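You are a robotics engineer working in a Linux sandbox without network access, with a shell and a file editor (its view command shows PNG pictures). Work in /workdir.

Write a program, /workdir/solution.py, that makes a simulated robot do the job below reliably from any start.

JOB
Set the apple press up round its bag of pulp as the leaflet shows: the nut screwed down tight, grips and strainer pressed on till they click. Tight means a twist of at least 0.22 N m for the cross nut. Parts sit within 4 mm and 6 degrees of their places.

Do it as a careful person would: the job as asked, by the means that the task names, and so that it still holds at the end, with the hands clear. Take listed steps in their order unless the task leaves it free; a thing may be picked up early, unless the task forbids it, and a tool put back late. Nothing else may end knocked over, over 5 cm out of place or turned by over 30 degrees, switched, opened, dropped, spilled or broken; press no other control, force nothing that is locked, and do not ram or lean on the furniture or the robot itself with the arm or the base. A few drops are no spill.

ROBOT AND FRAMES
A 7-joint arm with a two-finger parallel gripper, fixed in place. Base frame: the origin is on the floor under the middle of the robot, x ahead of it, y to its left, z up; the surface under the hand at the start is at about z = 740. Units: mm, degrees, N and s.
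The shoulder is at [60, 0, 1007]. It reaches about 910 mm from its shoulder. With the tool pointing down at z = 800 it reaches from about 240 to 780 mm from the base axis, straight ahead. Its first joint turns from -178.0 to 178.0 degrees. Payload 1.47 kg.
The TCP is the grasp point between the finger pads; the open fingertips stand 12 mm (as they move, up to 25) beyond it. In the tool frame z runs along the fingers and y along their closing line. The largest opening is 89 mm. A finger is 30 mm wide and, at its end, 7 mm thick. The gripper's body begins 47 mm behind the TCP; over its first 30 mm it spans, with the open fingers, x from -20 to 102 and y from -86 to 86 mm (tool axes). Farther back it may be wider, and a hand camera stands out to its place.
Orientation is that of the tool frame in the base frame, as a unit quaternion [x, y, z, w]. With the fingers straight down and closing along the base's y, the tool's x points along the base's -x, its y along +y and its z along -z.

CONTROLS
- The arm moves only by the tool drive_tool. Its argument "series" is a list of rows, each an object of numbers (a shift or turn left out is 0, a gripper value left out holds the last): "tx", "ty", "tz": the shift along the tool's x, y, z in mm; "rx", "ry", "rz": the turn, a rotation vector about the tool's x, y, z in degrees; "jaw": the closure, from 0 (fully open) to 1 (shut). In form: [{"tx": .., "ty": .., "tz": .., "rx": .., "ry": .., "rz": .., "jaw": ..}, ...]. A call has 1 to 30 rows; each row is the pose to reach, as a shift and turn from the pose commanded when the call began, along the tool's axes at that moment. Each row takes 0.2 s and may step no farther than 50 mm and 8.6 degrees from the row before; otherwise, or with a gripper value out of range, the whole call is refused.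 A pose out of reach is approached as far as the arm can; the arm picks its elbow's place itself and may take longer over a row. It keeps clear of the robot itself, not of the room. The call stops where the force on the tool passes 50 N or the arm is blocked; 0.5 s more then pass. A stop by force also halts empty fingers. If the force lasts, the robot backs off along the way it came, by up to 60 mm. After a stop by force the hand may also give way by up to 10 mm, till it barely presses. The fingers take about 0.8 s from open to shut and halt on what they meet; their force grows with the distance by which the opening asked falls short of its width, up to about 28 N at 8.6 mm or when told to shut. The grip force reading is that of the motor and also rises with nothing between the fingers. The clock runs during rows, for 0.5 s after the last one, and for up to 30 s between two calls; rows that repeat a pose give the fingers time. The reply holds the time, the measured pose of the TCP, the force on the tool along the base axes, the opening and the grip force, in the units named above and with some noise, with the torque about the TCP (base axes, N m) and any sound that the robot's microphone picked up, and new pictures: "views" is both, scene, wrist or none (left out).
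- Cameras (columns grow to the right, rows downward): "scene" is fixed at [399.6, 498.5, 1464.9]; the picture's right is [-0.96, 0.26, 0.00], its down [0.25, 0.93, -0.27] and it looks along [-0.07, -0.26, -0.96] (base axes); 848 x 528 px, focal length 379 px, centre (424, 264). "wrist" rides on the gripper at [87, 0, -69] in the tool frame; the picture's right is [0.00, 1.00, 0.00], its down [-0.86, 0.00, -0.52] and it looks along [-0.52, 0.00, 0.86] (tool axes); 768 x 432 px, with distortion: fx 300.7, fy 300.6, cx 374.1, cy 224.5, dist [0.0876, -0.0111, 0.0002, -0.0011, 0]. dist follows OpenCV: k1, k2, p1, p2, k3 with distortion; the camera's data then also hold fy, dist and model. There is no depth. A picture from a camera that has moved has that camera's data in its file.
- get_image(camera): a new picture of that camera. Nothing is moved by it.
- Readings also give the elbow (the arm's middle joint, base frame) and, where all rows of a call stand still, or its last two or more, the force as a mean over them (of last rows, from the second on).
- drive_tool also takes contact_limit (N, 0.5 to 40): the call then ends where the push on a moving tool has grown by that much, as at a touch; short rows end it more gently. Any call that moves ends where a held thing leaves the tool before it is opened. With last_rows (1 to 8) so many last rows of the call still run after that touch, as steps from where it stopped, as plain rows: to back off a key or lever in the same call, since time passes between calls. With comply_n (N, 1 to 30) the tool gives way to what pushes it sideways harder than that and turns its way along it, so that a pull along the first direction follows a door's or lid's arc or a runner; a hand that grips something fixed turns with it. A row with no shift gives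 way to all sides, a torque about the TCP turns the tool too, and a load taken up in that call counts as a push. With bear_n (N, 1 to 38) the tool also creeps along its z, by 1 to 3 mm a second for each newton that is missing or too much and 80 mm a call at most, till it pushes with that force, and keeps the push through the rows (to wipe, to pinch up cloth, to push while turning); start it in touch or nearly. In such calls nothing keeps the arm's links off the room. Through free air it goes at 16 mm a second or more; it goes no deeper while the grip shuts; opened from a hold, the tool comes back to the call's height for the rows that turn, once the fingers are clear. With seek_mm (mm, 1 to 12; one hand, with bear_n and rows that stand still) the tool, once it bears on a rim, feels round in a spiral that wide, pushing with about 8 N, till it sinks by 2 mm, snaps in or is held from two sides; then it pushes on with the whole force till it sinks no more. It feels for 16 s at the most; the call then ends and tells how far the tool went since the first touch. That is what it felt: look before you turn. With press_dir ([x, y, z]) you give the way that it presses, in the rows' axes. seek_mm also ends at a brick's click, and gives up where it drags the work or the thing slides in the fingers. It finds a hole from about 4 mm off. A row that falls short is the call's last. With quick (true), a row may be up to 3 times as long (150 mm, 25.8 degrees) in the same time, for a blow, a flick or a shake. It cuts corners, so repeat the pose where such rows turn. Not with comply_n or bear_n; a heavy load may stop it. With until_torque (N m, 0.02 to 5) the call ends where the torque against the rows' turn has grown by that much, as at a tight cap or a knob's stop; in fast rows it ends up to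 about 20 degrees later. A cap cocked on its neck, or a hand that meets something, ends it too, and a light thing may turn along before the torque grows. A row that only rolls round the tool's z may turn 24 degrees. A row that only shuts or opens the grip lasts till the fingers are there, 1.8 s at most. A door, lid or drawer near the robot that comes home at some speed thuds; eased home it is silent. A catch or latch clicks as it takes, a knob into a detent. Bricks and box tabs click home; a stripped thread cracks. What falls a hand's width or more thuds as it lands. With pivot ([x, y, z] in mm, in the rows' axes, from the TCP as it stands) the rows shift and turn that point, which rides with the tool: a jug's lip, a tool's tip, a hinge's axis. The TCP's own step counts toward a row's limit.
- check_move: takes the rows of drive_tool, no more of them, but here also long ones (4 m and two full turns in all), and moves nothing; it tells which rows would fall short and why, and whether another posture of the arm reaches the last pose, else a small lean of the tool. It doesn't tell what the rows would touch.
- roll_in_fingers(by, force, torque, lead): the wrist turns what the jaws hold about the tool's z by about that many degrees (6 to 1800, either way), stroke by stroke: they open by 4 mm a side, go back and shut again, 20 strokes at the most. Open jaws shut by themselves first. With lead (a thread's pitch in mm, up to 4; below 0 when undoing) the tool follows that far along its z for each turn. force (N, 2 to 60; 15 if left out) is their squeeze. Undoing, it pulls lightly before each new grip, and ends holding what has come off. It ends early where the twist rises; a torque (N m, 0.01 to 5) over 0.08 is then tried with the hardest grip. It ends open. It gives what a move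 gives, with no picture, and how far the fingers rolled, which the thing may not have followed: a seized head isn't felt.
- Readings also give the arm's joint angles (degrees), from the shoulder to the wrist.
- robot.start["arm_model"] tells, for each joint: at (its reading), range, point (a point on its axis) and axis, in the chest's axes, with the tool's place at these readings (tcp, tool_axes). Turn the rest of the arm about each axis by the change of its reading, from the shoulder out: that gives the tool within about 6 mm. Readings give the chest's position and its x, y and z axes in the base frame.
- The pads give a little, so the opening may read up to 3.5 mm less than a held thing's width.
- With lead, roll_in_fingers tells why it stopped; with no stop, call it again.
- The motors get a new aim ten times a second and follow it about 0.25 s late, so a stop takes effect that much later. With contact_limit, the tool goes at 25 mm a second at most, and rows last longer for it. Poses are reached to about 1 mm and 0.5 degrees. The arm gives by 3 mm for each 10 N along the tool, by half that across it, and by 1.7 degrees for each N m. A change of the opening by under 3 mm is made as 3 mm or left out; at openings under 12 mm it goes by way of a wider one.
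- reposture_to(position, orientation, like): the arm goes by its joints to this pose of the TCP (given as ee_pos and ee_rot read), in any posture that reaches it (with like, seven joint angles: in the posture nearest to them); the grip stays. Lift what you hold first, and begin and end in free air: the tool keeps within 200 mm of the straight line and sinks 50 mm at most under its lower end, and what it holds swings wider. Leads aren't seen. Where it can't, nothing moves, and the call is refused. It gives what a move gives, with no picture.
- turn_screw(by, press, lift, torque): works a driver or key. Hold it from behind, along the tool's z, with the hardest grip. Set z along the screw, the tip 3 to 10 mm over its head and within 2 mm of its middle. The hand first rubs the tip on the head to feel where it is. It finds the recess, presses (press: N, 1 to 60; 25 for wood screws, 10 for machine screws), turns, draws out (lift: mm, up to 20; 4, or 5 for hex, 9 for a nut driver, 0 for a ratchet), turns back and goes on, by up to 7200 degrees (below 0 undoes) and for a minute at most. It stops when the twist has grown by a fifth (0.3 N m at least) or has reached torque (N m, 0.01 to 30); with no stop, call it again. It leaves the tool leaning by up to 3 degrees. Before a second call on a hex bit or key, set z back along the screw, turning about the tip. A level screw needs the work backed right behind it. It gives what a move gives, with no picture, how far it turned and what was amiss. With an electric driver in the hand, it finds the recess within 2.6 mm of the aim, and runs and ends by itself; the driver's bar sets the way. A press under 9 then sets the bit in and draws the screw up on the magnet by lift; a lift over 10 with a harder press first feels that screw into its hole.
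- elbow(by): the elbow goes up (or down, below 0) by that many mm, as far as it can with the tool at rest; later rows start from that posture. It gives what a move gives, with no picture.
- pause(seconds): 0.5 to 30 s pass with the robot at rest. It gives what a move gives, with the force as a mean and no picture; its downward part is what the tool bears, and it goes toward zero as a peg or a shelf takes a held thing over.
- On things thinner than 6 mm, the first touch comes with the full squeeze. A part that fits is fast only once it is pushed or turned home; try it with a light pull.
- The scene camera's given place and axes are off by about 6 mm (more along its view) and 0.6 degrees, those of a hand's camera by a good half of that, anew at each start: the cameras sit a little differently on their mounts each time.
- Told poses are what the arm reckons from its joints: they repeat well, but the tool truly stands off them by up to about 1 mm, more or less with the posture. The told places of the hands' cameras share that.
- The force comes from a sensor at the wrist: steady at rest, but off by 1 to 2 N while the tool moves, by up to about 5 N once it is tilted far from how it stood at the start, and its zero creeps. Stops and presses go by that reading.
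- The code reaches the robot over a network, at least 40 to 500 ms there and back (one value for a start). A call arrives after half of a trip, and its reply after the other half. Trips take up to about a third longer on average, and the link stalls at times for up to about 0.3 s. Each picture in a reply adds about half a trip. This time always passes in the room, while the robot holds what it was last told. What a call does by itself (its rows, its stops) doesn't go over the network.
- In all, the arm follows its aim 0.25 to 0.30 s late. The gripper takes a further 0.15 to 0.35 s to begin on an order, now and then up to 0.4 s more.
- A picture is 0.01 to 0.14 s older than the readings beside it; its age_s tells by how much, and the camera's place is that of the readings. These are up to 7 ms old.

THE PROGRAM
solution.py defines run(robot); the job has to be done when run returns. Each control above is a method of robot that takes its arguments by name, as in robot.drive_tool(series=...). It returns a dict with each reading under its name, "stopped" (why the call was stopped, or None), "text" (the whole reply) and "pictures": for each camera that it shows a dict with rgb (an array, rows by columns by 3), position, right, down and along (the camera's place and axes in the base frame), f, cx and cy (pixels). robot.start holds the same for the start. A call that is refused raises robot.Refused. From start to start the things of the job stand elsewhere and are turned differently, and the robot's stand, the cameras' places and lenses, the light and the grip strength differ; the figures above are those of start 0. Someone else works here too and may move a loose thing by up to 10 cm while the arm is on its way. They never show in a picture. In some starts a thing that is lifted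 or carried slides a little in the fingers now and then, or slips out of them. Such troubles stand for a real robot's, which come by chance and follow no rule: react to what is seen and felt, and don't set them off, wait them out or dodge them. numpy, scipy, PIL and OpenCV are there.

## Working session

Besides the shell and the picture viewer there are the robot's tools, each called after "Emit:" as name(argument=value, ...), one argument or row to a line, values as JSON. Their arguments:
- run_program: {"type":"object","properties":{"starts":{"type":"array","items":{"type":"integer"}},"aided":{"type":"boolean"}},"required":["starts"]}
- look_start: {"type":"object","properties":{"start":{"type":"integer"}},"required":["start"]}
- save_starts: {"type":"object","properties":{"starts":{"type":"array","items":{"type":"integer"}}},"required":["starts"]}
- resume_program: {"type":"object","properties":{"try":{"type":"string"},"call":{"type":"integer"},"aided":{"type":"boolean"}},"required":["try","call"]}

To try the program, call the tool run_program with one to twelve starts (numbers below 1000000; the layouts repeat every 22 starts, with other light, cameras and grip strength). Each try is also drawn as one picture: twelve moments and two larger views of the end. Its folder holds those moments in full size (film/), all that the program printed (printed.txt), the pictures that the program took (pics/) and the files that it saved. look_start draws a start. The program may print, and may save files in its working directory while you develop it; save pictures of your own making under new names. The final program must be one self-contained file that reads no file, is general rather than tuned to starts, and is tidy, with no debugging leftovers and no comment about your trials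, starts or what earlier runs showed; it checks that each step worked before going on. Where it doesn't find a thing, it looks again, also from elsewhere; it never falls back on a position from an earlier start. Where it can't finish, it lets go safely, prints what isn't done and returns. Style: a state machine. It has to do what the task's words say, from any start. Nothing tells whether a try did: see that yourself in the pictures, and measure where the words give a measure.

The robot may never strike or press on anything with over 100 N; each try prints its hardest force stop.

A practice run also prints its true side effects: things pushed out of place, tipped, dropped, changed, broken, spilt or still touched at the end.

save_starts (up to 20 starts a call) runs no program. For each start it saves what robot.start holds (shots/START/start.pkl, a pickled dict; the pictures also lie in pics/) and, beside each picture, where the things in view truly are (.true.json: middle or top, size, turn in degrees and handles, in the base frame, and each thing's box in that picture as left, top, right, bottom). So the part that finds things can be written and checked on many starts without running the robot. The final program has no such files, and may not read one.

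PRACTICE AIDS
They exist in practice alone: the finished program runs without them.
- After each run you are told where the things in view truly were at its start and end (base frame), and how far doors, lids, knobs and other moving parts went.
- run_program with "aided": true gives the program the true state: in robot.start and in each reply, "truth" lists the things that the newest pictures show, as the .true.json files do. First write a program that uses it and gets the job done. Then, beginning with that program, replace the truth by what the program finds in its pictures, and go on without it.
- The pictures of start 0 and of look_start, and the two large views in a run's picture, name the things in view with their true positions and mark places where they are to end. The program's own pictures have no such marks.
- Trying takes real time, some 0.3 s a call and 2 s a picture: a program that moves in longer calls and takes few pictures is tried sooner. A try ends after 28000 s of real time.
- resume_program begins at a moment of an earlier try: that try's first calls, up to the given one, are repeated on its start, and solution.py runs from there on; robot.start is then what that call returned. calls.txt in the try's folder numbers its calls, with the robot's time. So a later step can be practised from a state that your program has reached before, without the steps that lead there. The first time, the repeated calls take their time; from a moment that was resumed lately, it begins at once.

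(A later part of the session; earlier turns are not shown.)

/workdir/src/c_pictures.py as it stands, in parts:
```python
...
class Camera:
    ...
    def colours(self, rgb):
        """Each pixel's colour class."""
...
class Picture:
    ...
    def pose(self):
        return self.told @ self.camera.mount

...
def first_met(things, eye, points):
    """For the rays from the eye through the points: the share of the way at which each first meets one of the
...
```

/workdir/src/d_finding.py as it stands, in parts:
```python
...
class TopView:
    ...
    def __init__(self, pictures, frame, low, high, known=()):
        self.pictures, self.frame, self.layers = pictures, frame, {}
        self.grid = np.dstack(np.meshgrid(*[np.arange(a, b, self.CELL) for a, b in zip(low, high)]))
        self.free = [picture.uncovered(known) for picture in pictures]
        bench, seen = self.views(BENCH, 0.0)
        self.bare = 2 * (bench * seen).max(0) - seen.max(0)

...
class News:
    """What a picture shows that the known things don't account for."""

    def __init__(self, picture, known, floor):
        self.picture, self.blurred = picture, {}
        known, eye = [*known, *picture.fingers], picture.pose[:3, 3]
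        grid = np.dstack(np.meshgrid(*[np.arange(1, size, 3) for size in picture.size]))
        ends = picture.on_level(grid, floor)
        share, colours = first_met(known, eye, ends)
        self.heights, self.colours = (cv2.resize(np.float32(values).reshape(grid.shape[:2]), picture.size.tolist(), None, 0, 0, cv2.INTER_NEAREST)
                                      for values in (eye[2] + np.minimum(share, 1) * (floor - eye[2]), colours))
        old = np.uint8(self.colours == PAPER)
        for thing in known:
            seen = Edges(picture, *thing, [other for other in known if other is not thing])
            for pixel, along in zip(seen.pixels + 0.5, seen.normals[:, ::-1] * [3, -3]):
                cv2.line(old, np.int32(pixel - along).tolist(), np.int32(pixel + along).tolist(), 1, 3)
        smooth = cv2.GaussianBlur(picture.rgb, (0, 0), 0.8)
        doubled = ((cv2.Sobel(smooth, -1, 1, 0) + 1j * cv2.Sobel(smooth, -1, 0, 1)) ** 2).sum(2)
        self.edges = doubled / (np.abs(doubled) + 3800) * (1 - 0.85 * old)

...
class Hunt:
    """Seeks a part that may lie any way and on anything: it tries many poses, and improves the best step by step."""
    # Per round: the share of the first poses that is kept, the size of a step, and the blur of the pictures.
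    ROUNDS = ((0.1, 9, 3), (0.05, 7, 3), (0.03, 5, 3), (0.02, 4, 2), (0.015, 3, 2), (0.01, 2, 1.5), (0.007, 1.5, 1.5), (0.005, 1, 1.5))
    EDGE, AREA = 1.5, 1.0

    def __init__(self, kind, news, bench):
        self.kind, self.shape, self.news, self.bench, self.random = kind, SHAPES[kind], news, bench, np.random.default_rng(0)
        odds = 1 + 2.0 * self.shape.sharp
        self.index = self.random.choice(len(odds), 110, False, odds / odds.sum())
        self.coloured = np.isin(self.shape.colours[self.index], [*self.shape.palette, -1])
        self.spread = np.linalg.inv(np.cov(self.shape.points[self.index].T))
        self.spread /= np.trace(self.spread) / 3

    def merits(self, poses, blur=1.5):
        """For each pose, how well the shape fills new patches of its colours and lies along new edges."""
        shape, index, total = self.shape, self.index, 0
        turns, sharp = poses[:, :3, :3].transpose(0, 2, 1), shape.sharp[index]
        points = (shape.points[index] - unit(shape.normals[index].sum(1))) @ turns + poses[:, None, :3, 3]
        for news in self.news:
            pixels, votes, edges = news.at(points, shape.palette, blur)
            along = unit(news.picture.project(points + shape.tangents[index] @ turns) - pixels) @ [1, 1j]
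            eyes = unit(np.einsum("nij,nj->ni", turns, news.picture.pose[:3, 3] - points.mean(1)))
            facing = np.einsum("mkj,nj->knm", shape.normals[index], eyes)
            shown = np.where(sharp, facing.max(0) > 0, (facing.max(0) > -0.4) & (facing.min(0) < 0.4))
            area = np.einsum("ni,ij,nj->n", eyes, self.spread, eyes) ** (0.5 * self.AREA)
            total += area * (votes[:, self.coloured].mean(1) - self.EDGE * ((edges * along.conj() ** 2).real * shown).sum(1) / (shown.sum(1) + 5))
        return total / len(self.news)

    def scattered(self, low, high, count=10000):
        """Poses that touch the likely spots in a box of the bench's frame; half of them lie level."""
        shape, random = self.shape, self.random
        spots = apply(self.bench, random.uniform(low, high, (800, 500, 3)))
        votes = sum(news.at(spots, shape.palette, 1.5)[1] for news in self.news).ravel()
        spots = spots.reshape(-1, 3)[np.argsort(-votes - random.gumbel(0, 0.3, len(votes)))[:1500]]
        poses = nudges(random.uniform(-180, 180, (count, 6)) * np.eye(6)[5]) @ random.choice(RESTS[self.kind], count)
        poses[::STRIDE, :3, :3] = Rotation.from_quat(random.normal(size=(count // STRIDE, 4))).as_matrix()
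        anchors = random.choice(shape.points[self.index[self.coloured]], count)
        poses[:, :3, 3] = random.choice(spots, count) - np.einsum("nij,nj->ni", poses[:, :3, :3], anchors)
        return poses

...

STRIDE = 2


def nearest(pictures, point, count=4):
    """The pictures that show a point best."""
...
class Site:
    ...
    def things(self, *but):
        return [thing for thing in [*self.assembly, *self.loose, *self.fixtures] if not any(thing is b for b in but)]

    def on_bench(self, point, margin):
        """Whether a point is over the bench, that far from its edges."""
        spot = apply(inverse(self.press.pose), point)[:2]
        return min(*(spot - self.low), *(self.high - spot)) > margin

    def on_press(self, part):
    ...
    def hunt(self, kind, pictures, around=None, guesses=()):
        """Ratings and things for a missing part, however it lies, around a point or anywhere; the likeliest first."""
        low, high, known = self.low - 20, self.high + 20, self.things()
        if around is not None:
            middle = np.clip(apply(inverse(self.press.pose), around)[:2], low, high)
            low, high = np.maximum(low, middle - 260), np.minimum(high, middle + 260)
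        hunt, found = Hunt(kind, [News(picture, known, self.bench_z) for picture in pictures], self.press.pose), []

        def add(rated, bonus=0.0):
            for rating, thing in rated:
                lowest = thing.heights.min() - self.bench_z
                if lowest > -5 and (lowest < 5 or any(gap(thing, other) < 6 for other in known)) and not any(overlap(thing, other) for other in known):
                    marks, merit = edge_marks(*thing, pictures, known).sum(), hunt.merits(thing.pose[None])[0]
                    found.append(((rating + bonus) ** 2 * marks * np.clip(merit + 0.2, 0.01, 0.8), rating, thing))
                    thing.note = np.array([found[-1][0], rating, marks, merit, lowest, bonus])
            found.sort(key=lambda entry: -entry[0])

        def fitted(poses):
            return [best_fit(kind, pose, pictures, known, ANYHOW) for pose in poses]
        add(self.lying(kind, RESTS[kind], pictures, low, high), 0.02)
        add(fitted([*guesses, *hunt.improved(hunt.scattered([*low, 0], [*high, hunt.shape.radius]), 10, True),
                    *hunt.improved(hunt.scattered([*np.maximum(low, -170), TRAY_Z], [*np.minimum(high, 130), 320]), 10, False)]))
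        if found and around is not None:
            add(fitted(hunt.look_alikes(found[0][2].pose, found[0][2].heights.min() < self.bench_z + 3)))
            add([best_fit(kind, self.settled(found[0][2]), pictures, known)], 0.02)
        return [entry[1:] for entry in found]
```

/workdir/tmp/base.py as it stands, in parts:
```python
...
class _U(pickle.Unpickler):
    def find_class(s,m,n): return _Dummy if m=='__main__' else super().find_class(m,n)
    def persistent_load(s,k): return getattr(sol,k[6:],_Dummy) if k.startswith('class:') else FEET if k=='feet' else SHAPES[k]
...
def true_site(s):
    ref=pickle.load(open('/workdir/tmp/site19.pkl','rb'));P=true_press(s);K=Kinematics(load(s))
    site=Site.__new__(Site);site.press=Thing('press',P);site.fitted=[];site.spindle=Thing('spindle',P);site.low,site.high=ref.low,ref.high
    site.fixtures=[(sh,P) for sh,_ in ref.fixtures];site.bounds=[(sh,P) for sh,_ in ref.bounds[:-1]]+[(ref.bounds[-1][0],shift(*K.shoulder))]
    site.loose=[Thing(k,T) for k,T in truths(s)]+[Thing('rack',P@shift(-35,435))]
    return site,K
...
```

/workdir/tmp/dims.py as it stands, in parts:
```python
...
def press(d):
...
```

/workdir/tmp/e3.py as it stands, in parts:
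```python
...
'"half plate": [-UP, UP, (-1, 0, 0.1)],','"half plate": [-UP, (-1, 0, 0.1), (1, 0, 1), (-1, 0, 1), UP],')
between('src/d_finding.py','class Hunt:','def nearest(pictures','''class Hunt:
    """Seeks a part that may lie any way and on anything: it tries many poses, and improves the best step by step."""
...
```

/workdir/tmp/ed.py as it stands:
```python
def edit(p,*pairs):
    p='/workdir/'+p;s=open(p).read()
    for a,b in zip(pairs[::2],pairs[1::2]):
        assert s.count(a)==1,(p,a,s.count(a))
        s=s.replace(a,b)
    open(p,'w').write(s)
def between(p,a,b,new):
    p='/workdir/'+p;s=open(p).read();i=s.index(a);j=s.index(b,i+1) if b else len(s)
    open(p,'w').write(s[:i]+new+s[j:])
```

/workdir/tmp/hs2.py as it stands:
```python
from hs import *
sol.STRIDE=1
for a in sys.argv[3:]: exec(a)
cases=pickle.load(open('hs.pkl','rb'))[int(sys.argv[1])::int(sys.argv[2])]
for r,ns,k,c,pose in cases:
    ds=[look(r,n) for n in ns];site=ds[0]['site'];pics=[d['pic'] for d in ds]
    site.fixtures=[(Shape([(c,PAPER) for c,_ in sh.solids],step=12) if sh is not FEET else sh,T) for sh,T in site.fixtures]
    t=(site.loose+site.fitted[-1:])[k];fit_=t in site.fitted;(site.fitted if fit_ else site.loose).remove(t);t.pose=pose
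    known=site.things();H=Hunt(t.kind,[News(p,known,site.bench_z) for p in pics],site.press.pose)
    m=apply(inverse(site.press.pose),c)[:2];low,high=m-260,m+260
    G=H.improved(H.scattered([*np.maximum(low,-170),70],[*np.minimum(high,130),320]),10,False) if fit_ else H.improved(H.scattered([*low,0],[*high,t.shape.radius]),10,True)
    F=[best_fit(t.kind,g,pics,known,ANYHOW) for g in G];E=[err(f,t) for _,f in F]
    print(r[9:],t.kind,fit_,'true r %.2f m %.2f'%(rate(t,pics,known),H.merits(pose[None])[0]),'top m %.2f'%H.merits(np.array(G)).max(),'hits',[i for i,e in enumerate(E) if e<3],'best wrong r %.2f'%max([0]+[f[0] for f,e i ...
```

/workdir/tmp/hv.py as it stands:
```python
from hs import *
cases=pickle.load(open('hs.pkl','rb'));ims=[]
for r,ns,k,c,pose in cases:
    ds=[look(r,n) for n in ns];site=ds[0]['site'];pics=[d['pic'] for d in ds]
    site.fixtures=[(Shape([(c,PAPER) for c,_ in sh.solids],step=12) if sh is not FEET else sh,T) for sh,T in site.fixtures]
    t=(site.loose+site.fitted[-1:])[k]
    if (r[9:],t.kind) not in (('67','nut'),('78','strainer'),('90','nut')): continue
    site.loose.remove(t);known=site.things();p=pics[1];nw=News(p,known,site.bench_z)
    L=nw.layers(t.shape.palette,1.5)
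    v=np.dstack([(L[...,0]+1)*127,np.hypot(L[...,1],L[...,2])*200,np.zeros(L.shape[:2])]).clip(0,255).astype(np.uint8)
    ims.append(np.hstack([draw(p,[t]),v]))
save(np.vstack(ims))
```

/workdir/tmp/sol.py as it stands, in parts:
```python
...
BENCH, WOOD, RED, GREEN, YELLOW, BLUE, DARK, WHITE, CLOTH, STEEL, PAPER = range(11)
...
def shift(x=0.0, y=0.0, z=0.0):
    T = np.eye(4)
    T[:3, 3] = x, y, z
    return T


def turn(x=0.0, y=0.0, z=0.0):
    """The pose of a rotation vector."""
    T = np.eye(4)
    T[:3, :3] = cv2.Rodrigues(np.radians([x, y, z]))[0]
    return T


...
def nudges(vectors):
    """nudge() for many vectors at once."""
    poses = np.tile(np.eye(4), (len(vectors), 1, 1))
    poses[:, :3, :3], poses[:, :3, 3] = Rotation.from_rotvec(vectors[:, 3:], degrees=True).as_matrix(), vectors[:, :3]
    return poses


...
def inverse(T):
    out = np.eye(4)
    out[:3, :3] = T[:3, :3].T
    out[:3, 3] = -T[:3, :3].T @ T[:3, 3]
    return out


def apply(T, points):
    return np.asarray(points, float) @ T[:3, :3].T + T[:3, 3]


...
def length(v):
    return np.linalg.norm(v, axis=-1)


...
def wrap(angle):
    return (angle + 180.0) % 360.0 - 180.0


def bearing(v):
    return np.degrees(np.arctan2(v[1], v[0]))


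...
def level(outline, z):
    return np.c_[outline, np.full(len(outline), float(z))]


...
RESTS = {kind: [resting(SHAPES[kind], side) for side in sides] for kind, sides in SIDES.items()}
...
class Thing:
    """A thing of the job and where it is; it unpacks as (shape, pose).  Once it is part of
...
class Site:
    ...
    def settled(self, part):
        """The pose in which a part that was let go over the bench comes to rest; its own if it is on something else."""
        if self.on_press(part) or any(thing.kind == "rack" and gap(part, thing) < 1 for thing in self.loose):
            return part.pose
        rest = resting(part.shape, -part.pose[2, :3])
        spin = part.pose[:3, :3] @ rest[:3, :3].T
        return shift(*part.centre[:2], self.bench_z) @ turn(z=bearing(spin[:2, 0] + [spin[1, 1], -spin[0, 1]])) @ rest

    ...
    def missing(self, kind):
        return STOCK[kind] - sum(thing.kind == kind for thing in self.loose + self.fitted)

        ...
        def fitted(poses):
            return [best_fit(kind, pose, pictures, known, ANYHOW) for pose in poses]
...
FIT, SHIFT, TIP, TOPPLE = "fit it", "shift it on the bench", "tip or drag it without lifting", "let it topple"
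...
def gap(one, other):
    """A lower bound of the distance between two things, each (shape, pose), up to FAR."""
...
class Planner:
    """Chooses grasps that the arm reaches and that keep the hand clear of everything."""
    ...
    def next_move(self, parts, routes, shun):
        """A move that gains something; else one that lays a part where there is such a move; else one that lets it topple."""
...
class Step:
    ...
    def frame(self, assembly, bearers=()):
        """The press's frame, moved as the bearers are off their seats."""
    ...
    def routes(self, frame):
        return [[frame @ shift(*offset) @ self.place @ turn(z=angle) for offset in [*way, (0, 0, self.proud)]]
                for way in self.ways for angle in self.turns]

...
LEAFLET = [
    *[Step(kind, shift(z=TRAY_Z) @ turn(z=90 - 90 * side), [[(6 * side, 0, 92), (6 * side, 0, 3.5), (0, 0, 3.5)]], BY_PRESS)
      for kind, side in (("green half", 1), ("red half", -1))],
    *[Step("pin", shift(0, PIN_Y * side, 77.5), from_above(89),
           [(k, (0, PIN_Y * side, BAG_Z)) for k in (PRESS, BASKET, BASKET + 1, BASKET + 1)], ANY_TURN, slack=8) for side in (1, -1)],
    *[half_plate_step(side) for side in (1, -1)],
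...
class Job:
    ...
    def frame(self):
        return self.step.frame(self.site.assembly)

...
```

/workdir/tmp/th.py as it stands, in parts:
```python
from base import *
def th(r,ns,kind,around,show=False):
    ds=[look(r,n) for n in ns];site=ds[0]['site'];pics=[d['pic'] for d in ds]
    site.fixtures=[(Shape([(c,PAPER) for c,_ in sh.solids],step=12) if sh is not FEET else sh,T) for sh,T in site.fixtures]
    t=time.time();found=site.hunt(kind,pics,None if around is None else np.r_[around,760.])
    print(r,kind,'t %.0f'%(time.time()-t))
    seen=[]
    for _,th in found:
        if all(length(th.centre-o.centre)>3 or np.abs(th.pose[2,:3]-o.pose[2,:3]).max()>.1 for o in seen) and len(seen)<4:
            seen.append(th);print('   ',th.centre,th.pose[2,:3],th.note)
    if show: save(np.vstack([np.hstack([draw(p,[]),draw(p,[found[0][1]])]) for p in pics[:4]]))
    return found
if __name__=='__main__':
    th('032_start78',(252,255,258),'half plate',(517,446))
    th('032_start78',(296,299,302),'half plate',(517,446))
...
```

```bash
cd /workdir/tmp; cat > e.py <<'EOF'
from ed import *
edit('src/d_finding.py',
'''    def __init__(self, picture, known, floor):
        self.picture, self.blurred = picture, {}
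        known, eye = [*known, *picture.fingers], picture.pose[:3, 3]
''','''    def __init__(self, picture, site):
        self.picture, self.blurred = picture, {}
        known, eye, floor = [*site.things(), *picture.fingers], picture.pose[:3, 3], site.bench_z
''',
'''        share, colours = first_met(known, eye, ends)
        self.heights''','''        share, colours = first_met(known, eye, ends)
        colours[(share >= 1) & ~site.on_bench(ends, 6).ravel()] = PAPER
        self.heights''',
'''    def on_bench(self, point, margin):
        """Whether a point is over the bench, that far from its edges."""
        spot = apply(inverse(self.press.pose), point)[:2]
        return min(*(spot - self.low), *(self.high - spot)) > margin
''','''    def on_bench(self, points, margin):
        """Whether points are over the bench, that far from its edges."""
        spots = apply(inverse(self.press.pose), points)[..., :2]
        return np.minimum(spots - self.low, self.high - spots).min(-1) > margin
''',
'News(picture, known, self.bench_z) for picture in pictures','News(picture, self) for picture in pictures')
EOF
python3 e.py; sed -i 's/News(p,known,site.bench_z)/News(p,site)/' hs2.py hv.py; grep -n "def first_met" -A14 ../src/*.py; grep -n "def on_level" -A8 ../src/c_pictures.py
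export OMP_NUM_THREADS=1; (timeout 550 python3 hs2.py 0 2 > o1.txt 2>&1 &  timeout 550 python3 hs2.py 1 2 > o2.txt 2>&1; wait); cat o1.txt o2.txt
```

```text
../src/c_pictures.py:104:def first_met(things, eye, points):
../src/c_pictures.py-105-    """For the rays from the eye through the points: the share of the way at which each first meets one of the
../src/c_pictures.py-106-    things, each (shape, pose), and the colour that it meets.  Rays that meet none go on to the bench."""
../src/c_pictures.py-107-    share, colours = np.full(len(points), np.inf), np.full(len(points), BENCH)
../src/c_pictures.py-108-    for shape, pose in things:
../src/c_pictures.py-109-        back = inverse(pose)
../src/c_pictures.py-110-        origin, targets = apply(back, eye), apply(back, points)
../src/c_pictures.py-111-        near = np.flatnonzero(length(np.cross(unit(targets - origin), shape.middle - origin)) < shape.radius)
../src/c_pictures.py-112-        if len(near):
../src/c_pictures.py-113-            met, colour = shape.first_hit(origin, targets[near])
../src/c_pictures.py-114-            nearer = met < share[near]
../src/c_pictures.py-115-            share[near[nearer]], colours[near[nearer]] = met[nearer], colour[nearer]
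../src/c_pictures.py-116-    return share, colours
../src/c_pictures.py-117-
../src/c_pictures.py-118-
78:    def on_level(self, pixels, z):
79-        """The points at height z that show at these pixels."""
80-        matrix = np.array([[self.focal[0], 0, self.centre[0]], [0, self.focal[1], self.centre[1]], [0, 0, 1]])
81-        flat = cv2.undistortPoints(np.asarray(pixels, float).reshape(-1, 1, 2), matrix, self.lens)
82-        rays, eye = level(flat.reshape(-1, 2), 1) @ self.pose[:3, :3].T, self.pose[:3, 3]
83-        return eye + rays * ((z - eye[2]) / np.minimum(rays[:, 2], -1e-3))[:, None]
84-
85-    def uncovered(self, things):
86-        """1 where none of the things, each (shape, pose), nor the fingers cover the picture."""
67 nut False true r 0.67 m 0.85 top m 0.90 hits [0, 1, 2, 3, 4, 5, 9] best wrong r 0.48
73 thrust plate False true r 0.90 m 2.58 top m 2.59 hits [0, 1, 2, 4, 5, 6, 7, 8, 9] best wrong r 0.90
73 grip False true r 0.86 m 1.92 top m 2.07 hits [0, 1, 2, 3, 4, 5, 6, 7, 8, 9] best wrong r 0.00
73 grip False true r 0.90 m 1.95 top m 2.17 hits [0, 1, 2, 3, 4, 5] best wrong r 0.00
79 thrust plate False true r 0.90 m 2.38 top m 2.42 hits [0, 1, 2, 3, 5, 6, 7, 8, 9] best wrong r 0.90
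78 dish False true r 0.69 m 1.34 top m 1.51 hits [] best wrong r 0.66
79 dish False true r 0.76 m 1.98 top m 2.05 hits [0, 1, 2, 3, 4, 5, 7] best wrong r 0.63
89 pin False true r 0.68 m 0.24 top m 0.27 hits [] best wrong r 0.65
90 thrust plate False true r 0.90 m 2.34 top m 2.44 hits [0, 1, 2, 3, 4, 5, 6, 7, 8, 9] best wrong r 0.00
90 strainer False true r 0.79 m 0.59 top m 0.15 hits [] best wrong r 0.23
73 block False true r 0.86 m 1.74 top m 1.76 hits [0, 1, 2, 5, 8, 9] best wrong r 0.87
73 grip False true r 0.88 m 1.91 top m 2.07 hits [0, 1, 2, 3, 4, 5, 6, 7, 8, 9] best wrong r 0.00
73 block False true r 0.82 m 1.61 top m 1.82 hits [1, 4] best wrong r 0.79
73 block False true r 0.81 m 1.42 top m 1.80 hits [8, 9] best wrong r 0.80
84 dish False true r 0.69 m 1.74 top m 1.80 hits [] best wrong r 0.67
78 strainer False true r 0.66 m 0.43 top m 0.16 hits [] best wrong r 0.26
89 nut False true r 0.55 m 0.61 top m 0.78 hits [3, 5, 7] best wrong r 0.48
89 strainer False true r 0.68 m 0.60 top m 0.15 hits [] best wrong r 0.32
90 nut False true r 0.73 m 1.18 top m 1.25 hits [0, 1, 2, 3, 4, 5, 6, 7, 8] best wrong r 0.52
92 half plate False true r 0.85 m 2.13 top m 1.77 hits [7] best wrong r 0.84
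```

```bash
cd /workdir/tmp; python3 - <<'EOF'
from ed import *
edit('src/d_finding.py','np.clip(merit + 0.2, 0.01, 0.8)','max(merit + 0.2, 0.01)',
'''        poses[::STRIDE, :3, :3] = Rotation.from_quat(random.normal(size=(count // STRIDE, 4))).as_matrix()
''','''        poses[:, :3, :3] = Rotation.from_quat(random.normal(size=(count, 4))).as_matrix()
''',
'''        poses = nudges(random.uniform(-180, 180, (count, 6)) * np.eye(6)[5]) @ random.choice(RESTS[self.kind], count)
''','''        poses = np.tile(np.eye(4), (count, 1, 1))
''',
'''Poses that touch the likely spots in a box of the bench's frame; half of them lie level.''','''Poses, turned any way, that touch the likely spots in a box of the bench's frame.''',
'''

STRIDE = 2
''','',
'''    EDGE, AREA = 1.5, 1.0
''','',
'''np.einsum("ni,ij,nj->n", eyes, self.spread, eyes) ** (0.5 * self.AREA)''','''np.sqrt(np.einsum("ni,ij,nj->n", eyes, self.spread, eyes))''',
'self.EDGE * ','1.5 * ')
EOF
cat > t.py <<'EOF'
from th import *
k=int(sys.argv[1])
C=[('032_start78',(252,255,258),'half plate',(517,446)),('032_start78',(296,302,309),'half plate',(300,540)),('032_start78',(262,265,268,271,274),'half plate',None),
('032_start79',(114,118,122),'pin',(282,490)),('032_start79',(127,130,133,136,139),'pin',None),('032_start89',(78,82,86),'red half',(200,450)),('032_start89',(91,94,97,100,103),'red half',None)]
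for c in C[k::2]: th(*c)
EOF
export OMP_NUM_THREADS=1; (timeout 550 python3 t.py 0 > o1.txt 2>&1 &  timeout 550 python3 t.py 1 > o2.txt 2>&1; wait); cat o1.txt o2.txt
```

```text
032_start78 half plate t 32
    [466.42 361.92 934.09] [-0.    0.01  1.  ] [407.89   0.63 822.19   0.97 175.     0.02]
    [465.84 362.16 912.51] [ 0.03  0.   -1.  ] [207.22   0.62 431.13   1.06 153.8    0.  ]
    [466.59 359.99 909.58] [-0.16  0.01 -0.99] [155.93   0.57 373.71   1.06 149.07   0.  ]
    [470.56 362.09 932.28] [-0.    0.18  0.98] [105.76   0.43 550.47   0.84 160.79   0.  ]
032_start78 half plate t 35
    [465.3  362.09 911.3 ] [ 0.   -0.01 -1.  ] [139.45   0.61 537.08   0.5  152.66   0.  ]
    [466.66 358.65 938.61] [0.25 0.   0.97] [ 79.22   0.45 540.15   0.51 171.63   0.  ]
    [464.99 363.54 924.17] [ 0.44  0.01 -0.9 ] [ 33.06   0.41 346.45   0.37 162.85   0.  ]
    [466.15 360.99 915.35] [-0.19  0.08 -0.98] [ 19.7    0.36 256.4    0.41 150.81   0.  ]
032_start79 pin t 24
    [178.38 347.66 748.02] [0.86 0.51 0.11] [141.2    0.74 285.68   0.71  -0.     0.  ]
    [177.97 347.44 747.22] [-0.83 -0.54  0.11] [135.91   0.73 282.17   0.7   -0.69   0.  ]
    [178.44 347.71 748.47] [-0.99 -0.13  0.11] [134.82   0.74 285.36   0.67   0.14   0.  ]
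    [178.85 348.01 750.76] [-0.6  -0.79  0.15] [130.77   0.7  275.29   0.76   0.46   0.  ]
032_start89 red half t 52
    [188.04 238.95 787.34] [-0.98  0.2  -0.  ] [ 629.21    0.71 1753.06    0.51    0.47    0.  ]
    [178.33 233.53 786.85] [-1.   -0.08 -0.01] [ 458.4     0.67 1627.1     0.44    0.62    0.  ]
    [180.43 234.2  785.86] [-1.    0.04 -0.  ] [173.62   0.5  964.74   0.46  -0.08   0.02]
    [196.19 249.31 803.94] [-0.87  0.49 -0.03] [121.11   0.45 936.8    0.44  12.13   0.  ]
032_start78 half plate t 31
    [283.49 573.05 761.25] [-0.67 -0.   -0.75] [504.09   0.78 646.07   1.03  -0.12   0.02]
    [466.51 359.49 932.88] [0.   0.01 1.  ] [415.35   0.64 866.12   0.98 174.06   0.  ]
    [466.35 359.47 910.82] [-0. -0. -1.] [185.62   0.63 412.5    0.94 152.47   0.  ]
    [465.99 361.21 914.35] [ 0.19 -0.04 -0.98] [101.92   0.54 328.68   0.87 152.36   0.  ]
032_start79 pin t 19
    [178.04 348.06 747.16] [-0.6  -0.79  0.07] [ 94.     0.73 150.55   0.96   1.2    0.  ]
    [178.01 347.97 746.96] [ 0.06 -1.    0.06] [ 91.08   0.74 150.74   0.92   1.11   0.  ]
    [177.98 347.95 747.07] [-0.98  0.21  0.07] [ 88.97   0.74 151.37   0.89   0.78   0.  ]
    [178.17 346.73 745.65] [-0.42 -0.9   0.11] [ 88.27   0.71 140.78   1.05  -2.31   0.  ]
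032_start89 red half t 36
    [203.76 246.4  800.7 ] [-0.68  0.73 -0.02] [ 16.46   0.44 307.18   0.07   1.6    0.  ]
    [224.63 256.43 842.34] [ 0.   -0.99  0.14] [  5.37   0.33 138.47   0.16  -0.21   0.  ]
    [191.87 238.5  785.87] [-1.    0.05  0.  ] [  5.3    0.25 310.36   0.04  -0.05   0.02]
    [222.23 263.6  843.91] [ 0.01 -1.    0.06] [  4.85   0.32 132.03   0.16  -1.9    0.  ]
```

```bash
cd /workdir/tmp; cat tp.py; cat dr.py; cat ../src/e_arm.py
```

```text
from base import *
rng=np.random.default_rng(0)
for s in map(int,sys.argv[3:]):
    site,K=true_site(s);pl=Planner(site,K);out=f'== {s} '
    while site.missing('grip'):
        t=Thing('grip',site.press.pose@shift(rng.uniform(-270,100),rng.uniform(-500,560))@turn(z=rng.uniform(0,360))@RESTS['grip'][0])
        if length((t.centre-K.shoulder)[:2])<830 and all(gap(t,o)>15 for o in site.things()) and length((t.centre-site.press.centre)[:2])>190: site.loose.append(t)
    if site.missing('nut'): site.loose.append(Thing('nut',site.press.pose@shift(-200,300)))
    for i,st in enumerate(LEAFLET[:int(sys.argv[2])]):
        if 'NONE' in out: break
        t0=time.time();frame=st.frame(site.assembly)
        if i<int(sys.argv[1]):
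            p=[p for p in site.loose if p.kind==st.kind][0];p.pose=frame@st.place;p.seat=st.place;site.loose.remove(p);site.fitted.append(p);continue
        out+='|'+st.kind[:2]
        for hop in range(4):
            parts=[p for p in site.loose if p.kind==st.kind]
            m=pl.next_move(parts,st.routes(frame),[])
            if m is None:
                out+=' NONE'+str([(apply(inverse(site.press.pose),p.centre)[:2].round().tolist(),round(length((p.centre-K.shoulder)[:2])),round(wrap(bearing(p.pose[:3,2 if p.kind=='grip' else 0])-bearing(p.centre-K.shoulder)))) for p in parts]);break
            a,b=m.part.pose@m.tool,m.route[-1]@m.tool;qa,qb=K.solve([a,b])[0]
            f=lambda T:np.copysign(np.degrees(np.arccos(min(1,-T[2,2]))),T[2,0])
            out+=f' {m.purpose[0]}{m.cost:.0f}'+(f'({f(a):.0f},{f(b):.0f})' if abs(f(a))>25 and i<13 else '')
            tl=length(as_vector(inverse(m.pick)@m.tool)[3:])
            if tl>1: out+=f'<TILT{tl:.0f} r{length((m.part.centre-K.shoulder)[:2]):.0f}>'
            m.part.pose=m.route[-1]
            if m.purpose==FIT:
                m.part.pose=m.part.pose@shift(z=-st.proud)
                m.part.seat=st.seat_of(m.part,frame);site.loose.remove(m.part);site.fitted.append(m.part);break
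        if time.time()-t0>15: out+=f' t{time.time()-t0:.0f}'
    print(out,flush=True)
import sys,glob,re,os
# list drops
for pre in sys.argv[1:]:
  for d in sorted(glob.glob(f'/workdir/runs/{pre}*')):
    if not os.path.exists(d+'/log.txt'): continue
    L=open(d+'/log.txt').read().split('\n');st='';plan='';n=0
    for i,l in enumerate(L):
        m=re.match(r'([a-z_]+) #(\d+)',l)
        if m: st,n=m.group(1),int(m.group(2))
        if l.startswith('   plan '): plan=l
        if 'TROUBLE it left' in l:
            k=re.match(r'\s+plan (.*?) (fit it|shift it|tip|let it)',plan);p0=re.search(r'\[.*?\]',plan).group(0)
            nx=[x for x in L[i:i+400] if x.startswith('   plan ') or x.startswith('   searched')][:2]
            nx=' '.join(re.sub(r'(\]) \[.*',r'\1',x.strip()) for x in nx)
            print(os.path.basename(d)[:3],os.path.basename(d)[9:],n,st,k.group(1),k.group(2),p0,'->',nx.replace('searched []','')[:110])


# ---------------------------------------------------------------- the arm

def tool_down(heading, pitch=0.0):
    """The fingers down, the hand camera looking toward the heading; a pitch lifts the camera over them."""
    return turn(z=heading) @ turn(y=pitch + 180)


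CAMERA_AT, CAMERA_VIEW = np.array([87.0, 0.0, -69.0]), np.array([-0.5175, 0.0, 0.8557])


def viewpoint(target, heading, pitch, distance, roll=0.0):
    """The tool pose from which the hand camera looks at the target; a roll turns it about the line of sight."""
    return shift(*target) @ tool_down(heading, pitch) @ turn(*roll * CAMERA_VIEW) @ shift(*-(CAMERA_AT + distance * CAMERA_VIEW))


class Kinematics:
    """The arm's joints, kept to the posture with the elbow up in the plane of the reach."""
    MOVING = [0, 1, 3, 4, 5, 6]
    MAST, MAST_ROOM = np.array([-110.0, 160.0]), [120] * 5 + [142] * 3

    def __init__(self, start):
        model, chest = start["arm_model"], shift(*start["chest position"])
        chest[:3, :3] = np.transpose(start["chest axes"])
        self.at, self.range = np.array(model["at"]), np.array(model["range"])
        self.points = apply(chest, model["point"])
        self.axes = unit(np.array(model["axis"]) @ chest[:3, :3].T)
        tool = shift(*model["tcp"])
        tool[:3, :3] = Rotation.from_matrix(np.transpose(model["tool_axes"])).as_matrix()
        self.tool, self.shoulder = chest @ tool, self.points[1]
        self.crosses = [np.cross(np.eye(3), axis) for axis in self.axes]

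    def forward(self, joints):
        """For rows of joint angles: the tool's poses and the joints' points and axes."""
        angles = np.radians(np.atleast_2d(joints) - self.at)
        R, p = np.tile(np.eye(3), (len(angles), 1, 1)), np.zeros((len(angles), 3))
        points, axes = [], []
        for angle, point, axis, K in zip(angles.T, self.points, self.axes, self.crosses):
            points.append(R @ point + p)
            axes.append(R @ axis)
            R = R @ (np.eye(3) + np.sin(angle)[:, None, None] * K + (1 - np.cos(angle))[:, None, None] * (K @ K))
            p = points[-1] - R @ point
        poses = np.tile(np.eye(4), (len(angles), 1, 1))
        poses[:, :3, :3], poses[:, :3, 3] = R, p
        return poses @ self.tool, np.stack(points, 1), np.stack(axes, 1)

    def solve(self, poses):
        """Joint angles for tool poses, and which of the poses the arm reaches with ease."""
        poses = np.reshape(poses, (-1, 4, 4))
        wrists = poses[:, :3, 3] - 247 * poses[:, :3, 2] - self.shoulder
        joints = np.tile([0.0, 15.0, 0.0, 85.0, 0.0, 75.0, 0.0], (len(poses), 1))
        joints[:, 0] = bearing(wrists.T)
        joints[:, 6] = joints[:, 0] + 270 - bearing(poses[:, :3, 1].T)
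        for _ in range(22):
            reached, points, axes = self.forward(joints)
            twist = Rotation.from_matrix(poses[:, :3, :3] @ reached[:, :3, :3].transpose(0, 2, 1)).as_rotvec()
            error = np.c_[poses[:, :3, 3] - reached[:, :3, 3], 300 * twist]
            slopes = np.concatenate([np.cross(axes, reached[:, None, :3, 3] - points), 300 * axes], 2)[:, self.MOVING]
            normal = slopes @ slopes.transpose(0, 2, 1) + 30 * np.eye(6)
            step = np.degrees(np.linalg.solve(normal, slopes @ error[:, :, None])[:, :, 0])
            joints[:, self.MOVING] += step / np.maximum(1, np.abs(step).max(1, keepdims=True) / 20)
            joints[:, 3] = np.maximum(joints[:, 3], 22)
        joints[:, [0, 4, 6]] = wrap(joints[:, [0, 4, 6]])
        inside = ((joints > self.range[:, 0] + 4) & (joints < self.range[:, 1] - 4)).all(1)
        chain = np.array([*np.linspace(points[:, 3], points[:, 5], 6), points[:, 6], reached[:, :3, 3]])
        inside &= (length(chain[..., :2] - self.MAST).T > self.MAST_ROOM).all(1)
        return joints, inside & (length(error) < 0.5) & (joints[:, [1, 3, 5]] > [-65, 26, -40]).all(1)

    def can_follow(self, poses):
        """Whether the arm reaches all the poses of a short way in one posture."""
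        joints, reached = self.solve(poses)
        return reached.all() and np.ptp(joints, axis=0).max() < 150

    def strain(self, joints):
        """A cost that grows toward the joints' ends, a stretched arm and a straight wrist."""
        room = np.minimum(joints - self.range[:, 0], self.range[:, 1] - joints).min(-1)
        return (np.clip(1 - room / 30, 0, 1) + np.clip((40 - joints[..., 3]) / 18, 0, 1)
                + np.clip((35 - joints[..., 5]) / 20, 0, 1.5) + np.abs(joints[..., 6]) / 400)

    def links(self, joints):
        """Balls that hold the arm from its elbow to its wrist: their centres and radii."""
        _, points, axes = self.forward(joints)
        elbow, wrist, last = points[0, 3], points[0, 5], points[0, 6]
        forearm = [wrist - axes[0, 4] * back for back in (0, 55, 110, 165, 220, 280)]
        return np.array([elbow, *forearm, last - 70 * axes[0, 6], (wrist + last) / 2]), \
            np.array([85, 62, 58, 55, 55, 60, 70, 42, 50])


class Arm:
    """Drives the tool to poses of the base frame and keeps the latest readings."""
    ROW_KEYS = ("tx", "ty", "tz", "rx", "ry", "rz")

    def __init__(self, robot):
        self.robot, self.kinematics, self.camera = robot, Kinematics(robot.start), Camera()
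        self.heard = ""
        self.note(robot.start)
        self.aim = self.pose
        self.camera_at = inverse(self.pose) @ Picture(robot.start["pictures"]["wrist"], self.camera).told

    def note(self, reply):
        self.stopped = reply.get("stopped") or ("out of reach" if "out of reach" in reply.get("text", "") else None)
        self.heard += str(reply.get("heard", ""))
        self.pose = shift(*reply["ee_pos"])
        self.pose[:3, :3] = Rotation.from_quat(reply["ee_rot"]).as_matrix()
        self.joints = np.array(reply["joint angles"], float)
        self.force, self.torque = np.array(reply["wrist_force"]), np.array(reply["torque"])
        self.opening = reply["width"]

    def drive(self, poses, opening=None, **options):
        """Goes through the poses, one a row.  True if it got to the last."""
        for first in range(0, len(poses), 30):
            part = poses[first:first + 30]
            rows = [dict(zip(self.ROW_KEYS, map(float, as_vector(inverse(self.aim) @ pose)))) for pose in part]
            if opening is not None:
                rows[0]["jaw"] = float(np.clip(1 - opening / MAX_OPENING, 0, 1))
            self.note(self.robot.drive_tool(series=rows, **options))
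            if self.stopped:
                self.aim = nearest_on([self.aim, *part], self.pose[:3, 3]) if "row's line" in self.stopped else self.pose
                return False
            self.aim = part[-1]
        return True

    def line(self, goal, step=30.0, start=None):
        """Rows from the commanded pose, or another start, straight to the goal."""
        start = self.aim if start is None else start
        change = as_vector(inverse(start) @ goal)
        count = int(np.ceil(max(length(change[:3]) / step, length(change[3:]) / 6, 1)))
        return [blend(start, goal, k / count) for k in range(1, count + 1)]

    def move(self, goal, step=30.0, **options):
        return self.drive(self.line(goal, step), **options)

    def settle(self, goal, within=0.4):
        """A move in free air that is repeated till the measured pose is at the goal."""
        self.drive(self.line(goal, 15) + [goal])
        for _ in range(2):
            miss = as_vector(inverse(goal) @ self.pose)
            if self.stopped or length(miss[:3]) < within and length(miss[3:]) < within:
                break
            self.aim = blend(self.aim, self.pose, 0.8)
            self.drive(self.line(goal) + [goal])

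    def bear(self, poses, force, **options):
        """Goes through the poses while pressing straight down with a force."""
        if len(poses):
            self.drive(poses, bear_n=force, press_dir=(-self.aim[2, :3]).tolist(), **options)
            self.aim = self.pose

    def set_opening(self, opening):
        self.drive([self.aim], opening)

    def rest(self, seconds=0.5):
        self.note(self.robot.pause(seconds=seconds))

    def reposture(self, goal, joints):
        """Goes to a pose by the joints.  False if the robot finds no way."""
        try:
            self.note(self.robot.reposture_to(position=goal[:3, 3].tolist(), like=[float(j) for j in joints],
                                              orientation=Rotation.from_matrix(goal[:3, :3]).as_quat().tolist()))
        except self.robot.Refused:
            return False
        self.aim = self.pose
        return True

    def joints_to(self, goal):
        """The joint angles with the elbow up at the commanded pose and at a goal."""
        (first, last), _ = self.kinematics.solve([self.aim, goal])
        first[6] = self.joints[6] + wrap(first[6] - self.joints[6])
        return first, last

    def swing(self, goal):
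        """Goes to a pose high over the bench, in legs, and ends with the elbow up."""
        first, last = self.joints_to(goal)
        legs = np.linspace(first, last, 2 + int(abs(last[0] - first[0]) / 75))
        for begin, end in zip(legs, legs[1:]):
            way = list(self.kinematics.forward(np.linspace(begin, end, 2 + int(np.abs(end - begin).sum() / 7)))[0])
            if not self.reposture(way[-1], end) and self.move(way[0]) and self.drive(way):
                self.reposture(way[-1], end)
            self.check_way()
        if np.abs(self.joints - last)[[2, 6]].max() > 40:
            raise Trouble("the arm is in an awkward posture")

    def ascent(self, pose, height, is_clear):
        """Poses that rise from a pose to a height, drawn in or out where the reach asks for it and the way is clear."""
        inward = (self.kinematics.shoulder - pose[:3, 3]) * [1, 1, 0]
        rise = max(height - pose[2, 3], 0)
        rises, pulls = np.r_[np.linspace(0, rise, 2 + int(rise / 45)), rise], np.arange(-240, 401, 20)
        grid = np.array([[shift(*unit(inward) * pull + UP * z) @ pose for pull in pulls] for z in rises])
        joints, reached = self.kinematics.solve(grid)
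        cost = np.abs(pulls) + 1e4 * ~reached.reshape(len(rises), -1)
        cost += 1e3 * (joints[:, 3].reshape(cost.shape) < np.minimum(26 + rises / 12, 45)[:, None])
        cost[-1] += 1e3 * (joints[-len(pulls):, 1] < -26)
        way = [pose]
        for poses, order in zip(grid[1:], np.argsort(cost[1:])):
            way.append(next(poses[k] for k in order if pulls[k] == 0
                            or all(is_clear(blend(way[-1], poses[k], share)) for share in (1, 0.7, 0.4))))
        return way

    def follow(self, poses, opening=None, or_short=False):
        """Goes through poses in free air; where that will do, only as far as the arm reaches."""
        rows, last = [], self.aim
        for pose in poses:
            if np.abs(pose - last).max() > 0.01:
                rows += self.line(pose, 48, start=last)
            last = pose
        self.drive(rows + [last], opening)
        if not (or_short and self.stopped == "out of reach"):
            self.check_way()

    def check_way(self):
        if self.stopped:
            raise Trouble("it left the fingers" if "left the tool" in self.stopped else "the arm was stopped on its way")

    def travel(self, goal, height, is_clear, opening=None):
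        """Goes up to a height, over and down to the goal."""
        if self.aim[2, 3] < height - 10:
            self.follow(self.ascent(self.aim, height, is_clear))
        way = self.ascent(goal, height, is_clear)[::-1]
        self.swing(way[0])
        self.follow(way, opening)

    def look(self):
        """A picture of the hand camera, placed by the reading of the TCP, which the moves go by."""
        reply = self.robot.drive_tool(series=[{"tz": 0.0}], views="wrist")
        self.note(reply)
        picture = Picture(reply["pictures"]["wrist"], self.camera)
        self.pose[:3, :3] = (picture.told @ inverse(self.camera_at))[:3, :3]
        picture.told = self.pose @ self.camera_at
        picture.fingers = [(finger_shape(self.opening), self.pose)]
        return picture
```

```bash
cd /workdir/tmp; cat > tq.py <<'EOF'
from base import *
# planner on all rests at random places:  tq.py seed n kinds...
rng=np.random.default_rng(int(sys.argv[1]));N=int(sys.argv[2])
def at_step(s,i):
    site,K=true_site(s)
    if site.missing('nut'): site.loose.append(Thing('nut',site.press.pose@shift(-200,300)))
    for st in LEAFLET[:i]:
        ps=[p for p in site.loose if p.kind==st.kind]
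        if ps: site.loose.remove(ps[0])
        p=Thing(st.kind,st.frame(site.assembly)@st.place);p.seat=st.place;site.fitted.append(p)
    return site,K
def sim(site,K,st,part,n=5):
    pl=Planner(site,K);out='';frame=st.frame(site.assembly)
    for hop in range(n):
        t0=time.time();m=pl.next_move([part],st.routes(frame),[])
        if m is None: return out+' NONE t%.0f'%(time.time()-t0)
        out+=f' {m.purpose[:3]}{m.cost:.0f}'+(f'(t{time.time()-t0:.0f})' if time.time()-t0>15 else '')
        if m.purpose==FIT: return out
        part.pose=m.route[-1];part.pose=site.settled(part);out+='>%d'%np.argmax([r[2,:3]@part.pose[2,:3] for r in RESTS[part.kind]])
    return out+' LOOP'
if __name__=='__main__':
  for spec in sys.argv[3:]:
    kind,_,rs=spec.partition(':');kind=kind.replace('_',' ')
    for r in (map(int,rs) if rs else range(len(RESTS[kind]))):
        for _ in range(N):
            s=int(rng.integers(22));i=rng.choice([k for k,st in enumerate(LEAFLET) if st.kind==kind]);site,K=at_step(s,i)
            site.loose=[p for p in site.loose if p.kind!=kind]
            while 1:
                xy=rng.uniform(site.low+40,site.high-40);t=Thing(kind,site.press.pose@shift(*xy)@turn(z=rng.uniform(0,360))@RESTS[kind][r]);R=length((t.centre-K.shoulder)[:2])
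                if R<760 and xy[0]<200 and all(gap(t,o)>3 for o in site.things()) and length(xy)>125: break
            site.loose.append(t);g=min(gap(t,o) for o in site.things(t))
            print(kind,r,'s',s,'step',i,xy.round(),'R%.0f'%R,'gap%.0f'%g,'yaw%.0f'%wrap(bearing((t.pose@inverse(RESTS[kind][r]))[:2,0])-bearing(t.centre-K.shoulder)),sim(site,K,LEAFLET[i],t),flush=True)
EOF
export OMP_NUM_THREADS=1; (timeout 570 python3 tq.py 0 5 block grip pin strainer thrust_plate nut > o1.txt 2>&1 &  timeout 570 python3 tq.py 1 5 half_plate green_half dish > o2.txt 2>&1; wait); cat o1.txt o2.txt
```

```text
block 0 s 18 step 9 [194.  46.] R619 gap16 yaw-23  fit5
block 0 s 6 step 10 [-253.  395.] R495 gap16 yaw-51  fit3
block 0 s 16 step 10 [ 169. -126.] R599 gap10 yaw56  fit3
block 0 s 12 step 10 [  69. -213.] R698 gap16 yaw-166  fit3
block 0 s 15 step 11 [-219. -185.] R419 gap16 yaw97  fit3
block 1 s 18 step 8 [  -6. -337.] R572 gap16 yaw76  fit4
block 1 s 13 step 9 [-71. 189.] R524 gap16 yaw46  fit3
block 1 s 16 step 11 [-246.  402.] R484 gap16 yaw-75  fit4
block 1 s 18 step 11 [-163.  523.] R538 gap16 yaw-101  fit4
block 1 s 8 step 10 [  41. -300.] R615 gap16 yaw-31  shi1>1 fit5
block 2 s 3 step 11 [-214. -175.] R339 gap16 yaw169  shi6>1 fit5
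block 2 s 19 step 11 [  91. -270.] R641 gap16 yaw111  shi6(t16)>1 shi2>0 fit3
block 2 s 4 step 11 [-116. -420.] R606 gap16 yaw163  shi6>1 fit4
block 2 s 17 step 9 [ 86. 342.] R614 gap16 yaw168  shi6(t15)>1 fit3
block 2 s 10 step 7 [ -1. 351.] R700 gap13 yaw-174  let9(t55)>0 fit3
grip 0 s 15 step 15 [  1. 364.] R588 gap16 yaw-23  fit0
grip 0 s 2 step 14 [-207.  167.] R292 gap16 yaw75  fit1
grip 0 s 20 step 15 [-218. -135.] R259 gap16 yaw163  fit1
grip 0 s 6 step 14 [-89. 401.] R592 gap4 yaw-92  fit1
grip 0 s 3 step 15 [-142.  420.] R649 gap15 yaw-119  fit1
grip 1 s 6 step 15 [158. 236.] R693 gap16 yaw36  shi1>1 fit3
grip 1 s 14 step 14 [-200.  533.] R598 gap16 yaw143  fit3
grip 1 s 9 step 14 [ -58. -350.] R508 gap16 yaw-74  fit3
grip 1 s 12 step 14 [-210.   -3.] R382 gap5 yaw-90  fit4
grip 1 s 6 step 14 [ -16. -488.] R636 gap16 yaw-55  fit3
grip 2 s 5 step 14 [-177. -476.] R564 gap16 yaw83  shi3(t15)>1 fit3
grip 2 s 4 step 15 [136.  -6.] R571 gap16 yaw70  let6(t196)>1 fit3
grip 2 s 5 step 15 [-59. 232.] R475 gap16 yaw137  let2(t57)>1 fit5
grip 2 s 16 step 15 [-134.  340.] R485 gap16 yaw123  shi3(t22)>1 fit3
half plate 0 s 10 step 5 [-93. 276.] R580 gap16 yaw62  fit3
half plate 0 s 10 step 4 [  78. -250.] R642 gap16 yaw72  fit3
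half plate 0 s 7 step 5 [ 110. -269.] R692 gap13 yaw-38  fit3
half plate 0 s 12 step 5 [ 60. 279.] R706 gap16 yaw31  fit3
half plate 0 s 11 step 5 [166. 316.] R669 gap16 yaw41  fit3
half plate 1 s 12 step 5 [-137. -467.] R660 gap4 yaw-6  NONE t2
half plate 1 s 14 step 5 [-251.  159.] R274 gap16 yaw-136  NONE t2
half plate 1 s 9 step 5 [ 108. -531.] R754 gap16 yaw-73  NONE t2
half plate 1 s 9 step 5 [-104.  296.] R435 gap16 yaw34  NONE t2
half plate 1 s 19 step 5 [-216.  359.] R457 gap16 yaw6  NONE t2
half plate 2 s 3 step 4 [-60. 210.] R569 gap16 yaw32  NONE t3
half plate 2 s 12 step 4 [  4. 181.] R621 gap5 yaw148  NONE t3
half plate 2 s 4 step 5 [  21. -149.] R512 gap5 yaw69  NONE t3
half plate 2 s 0 step 4 [ -80. -209.] R511 gap6 yaw138  NONE t2
half plate 2 s 20 step 5 [170.  -2.] R652 gap16 yaw19  NONE t2
half plate 3 s 1 step 4 [  69. -392.] R731 gap5 yaw21  NONE t2
half plate 3 s 10 step 4 [  66. -215.] R622 gap16 yaw154  NONE t2
half plate 3 s 15 step 5 [-131.  540.] R589 gap16 yaw-135  NONE t2
half plate 3 s 17 step 4 [  55. -539.] R724 gap13 yaw-134  NONE t2
half plate 3 s 13 step 5 [-68. 552.] R759 gap16 yaw43  NONE t2
half plate 4 s 5 step 5 [118. 338.] R681 gap16 yaw-163  let7(t35)>1 NONE t2
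half plate 4 s 9 step 4 [196. 111.] R631 gap12 yaw94  shi3(t45)>4 let8(t42)>1 NONE t2
half plate 4 s 7 step 5 [ 78. 302.] R708 gap16 yaw162  let7(t45)>1 NONE t2
half plate 4 s 18 step 5 [  96. -382.] R678 gap16 yaw23  let7(t34)>0 fit3
half plate 4 s 17 step 4 [ -33. -454.] R601 gap10 yaw-95  let8(t36)>1 NONE t2
green half 0 s 0 step 0 [-242.  360.] R462 gap16 yaw-27  fit1
green half 0 s 5 step 0 [-198.  144.] R311 gap4 yaw-165  fit1
green half 0 s 2 step 0 [158. 212.] R653 gap16 yaw45  fit1
green half 0 s 0 step 0 [ -30. -493.] R718 gap16 yaw-85  fit1
green half 0 s 1 step 0 [-213. -469.] R581 gap16 yaw153  fit1
green half 1 s 1 step 0 [100. 337.] R721 gap16 yaw69  NONE t164
green half 1 s 3 step 0 [ -92. -536.] R633 gap4 yaw149  fit11
green half 1 s 6 step 0 [185. 193.] R703 gap16 yaw-121  shi9(t16)>1 fit10
green half 1 s 19 step 0 [-147. -479.] R586 gap3 yaw81  shi9(t22)>1 fit8
```

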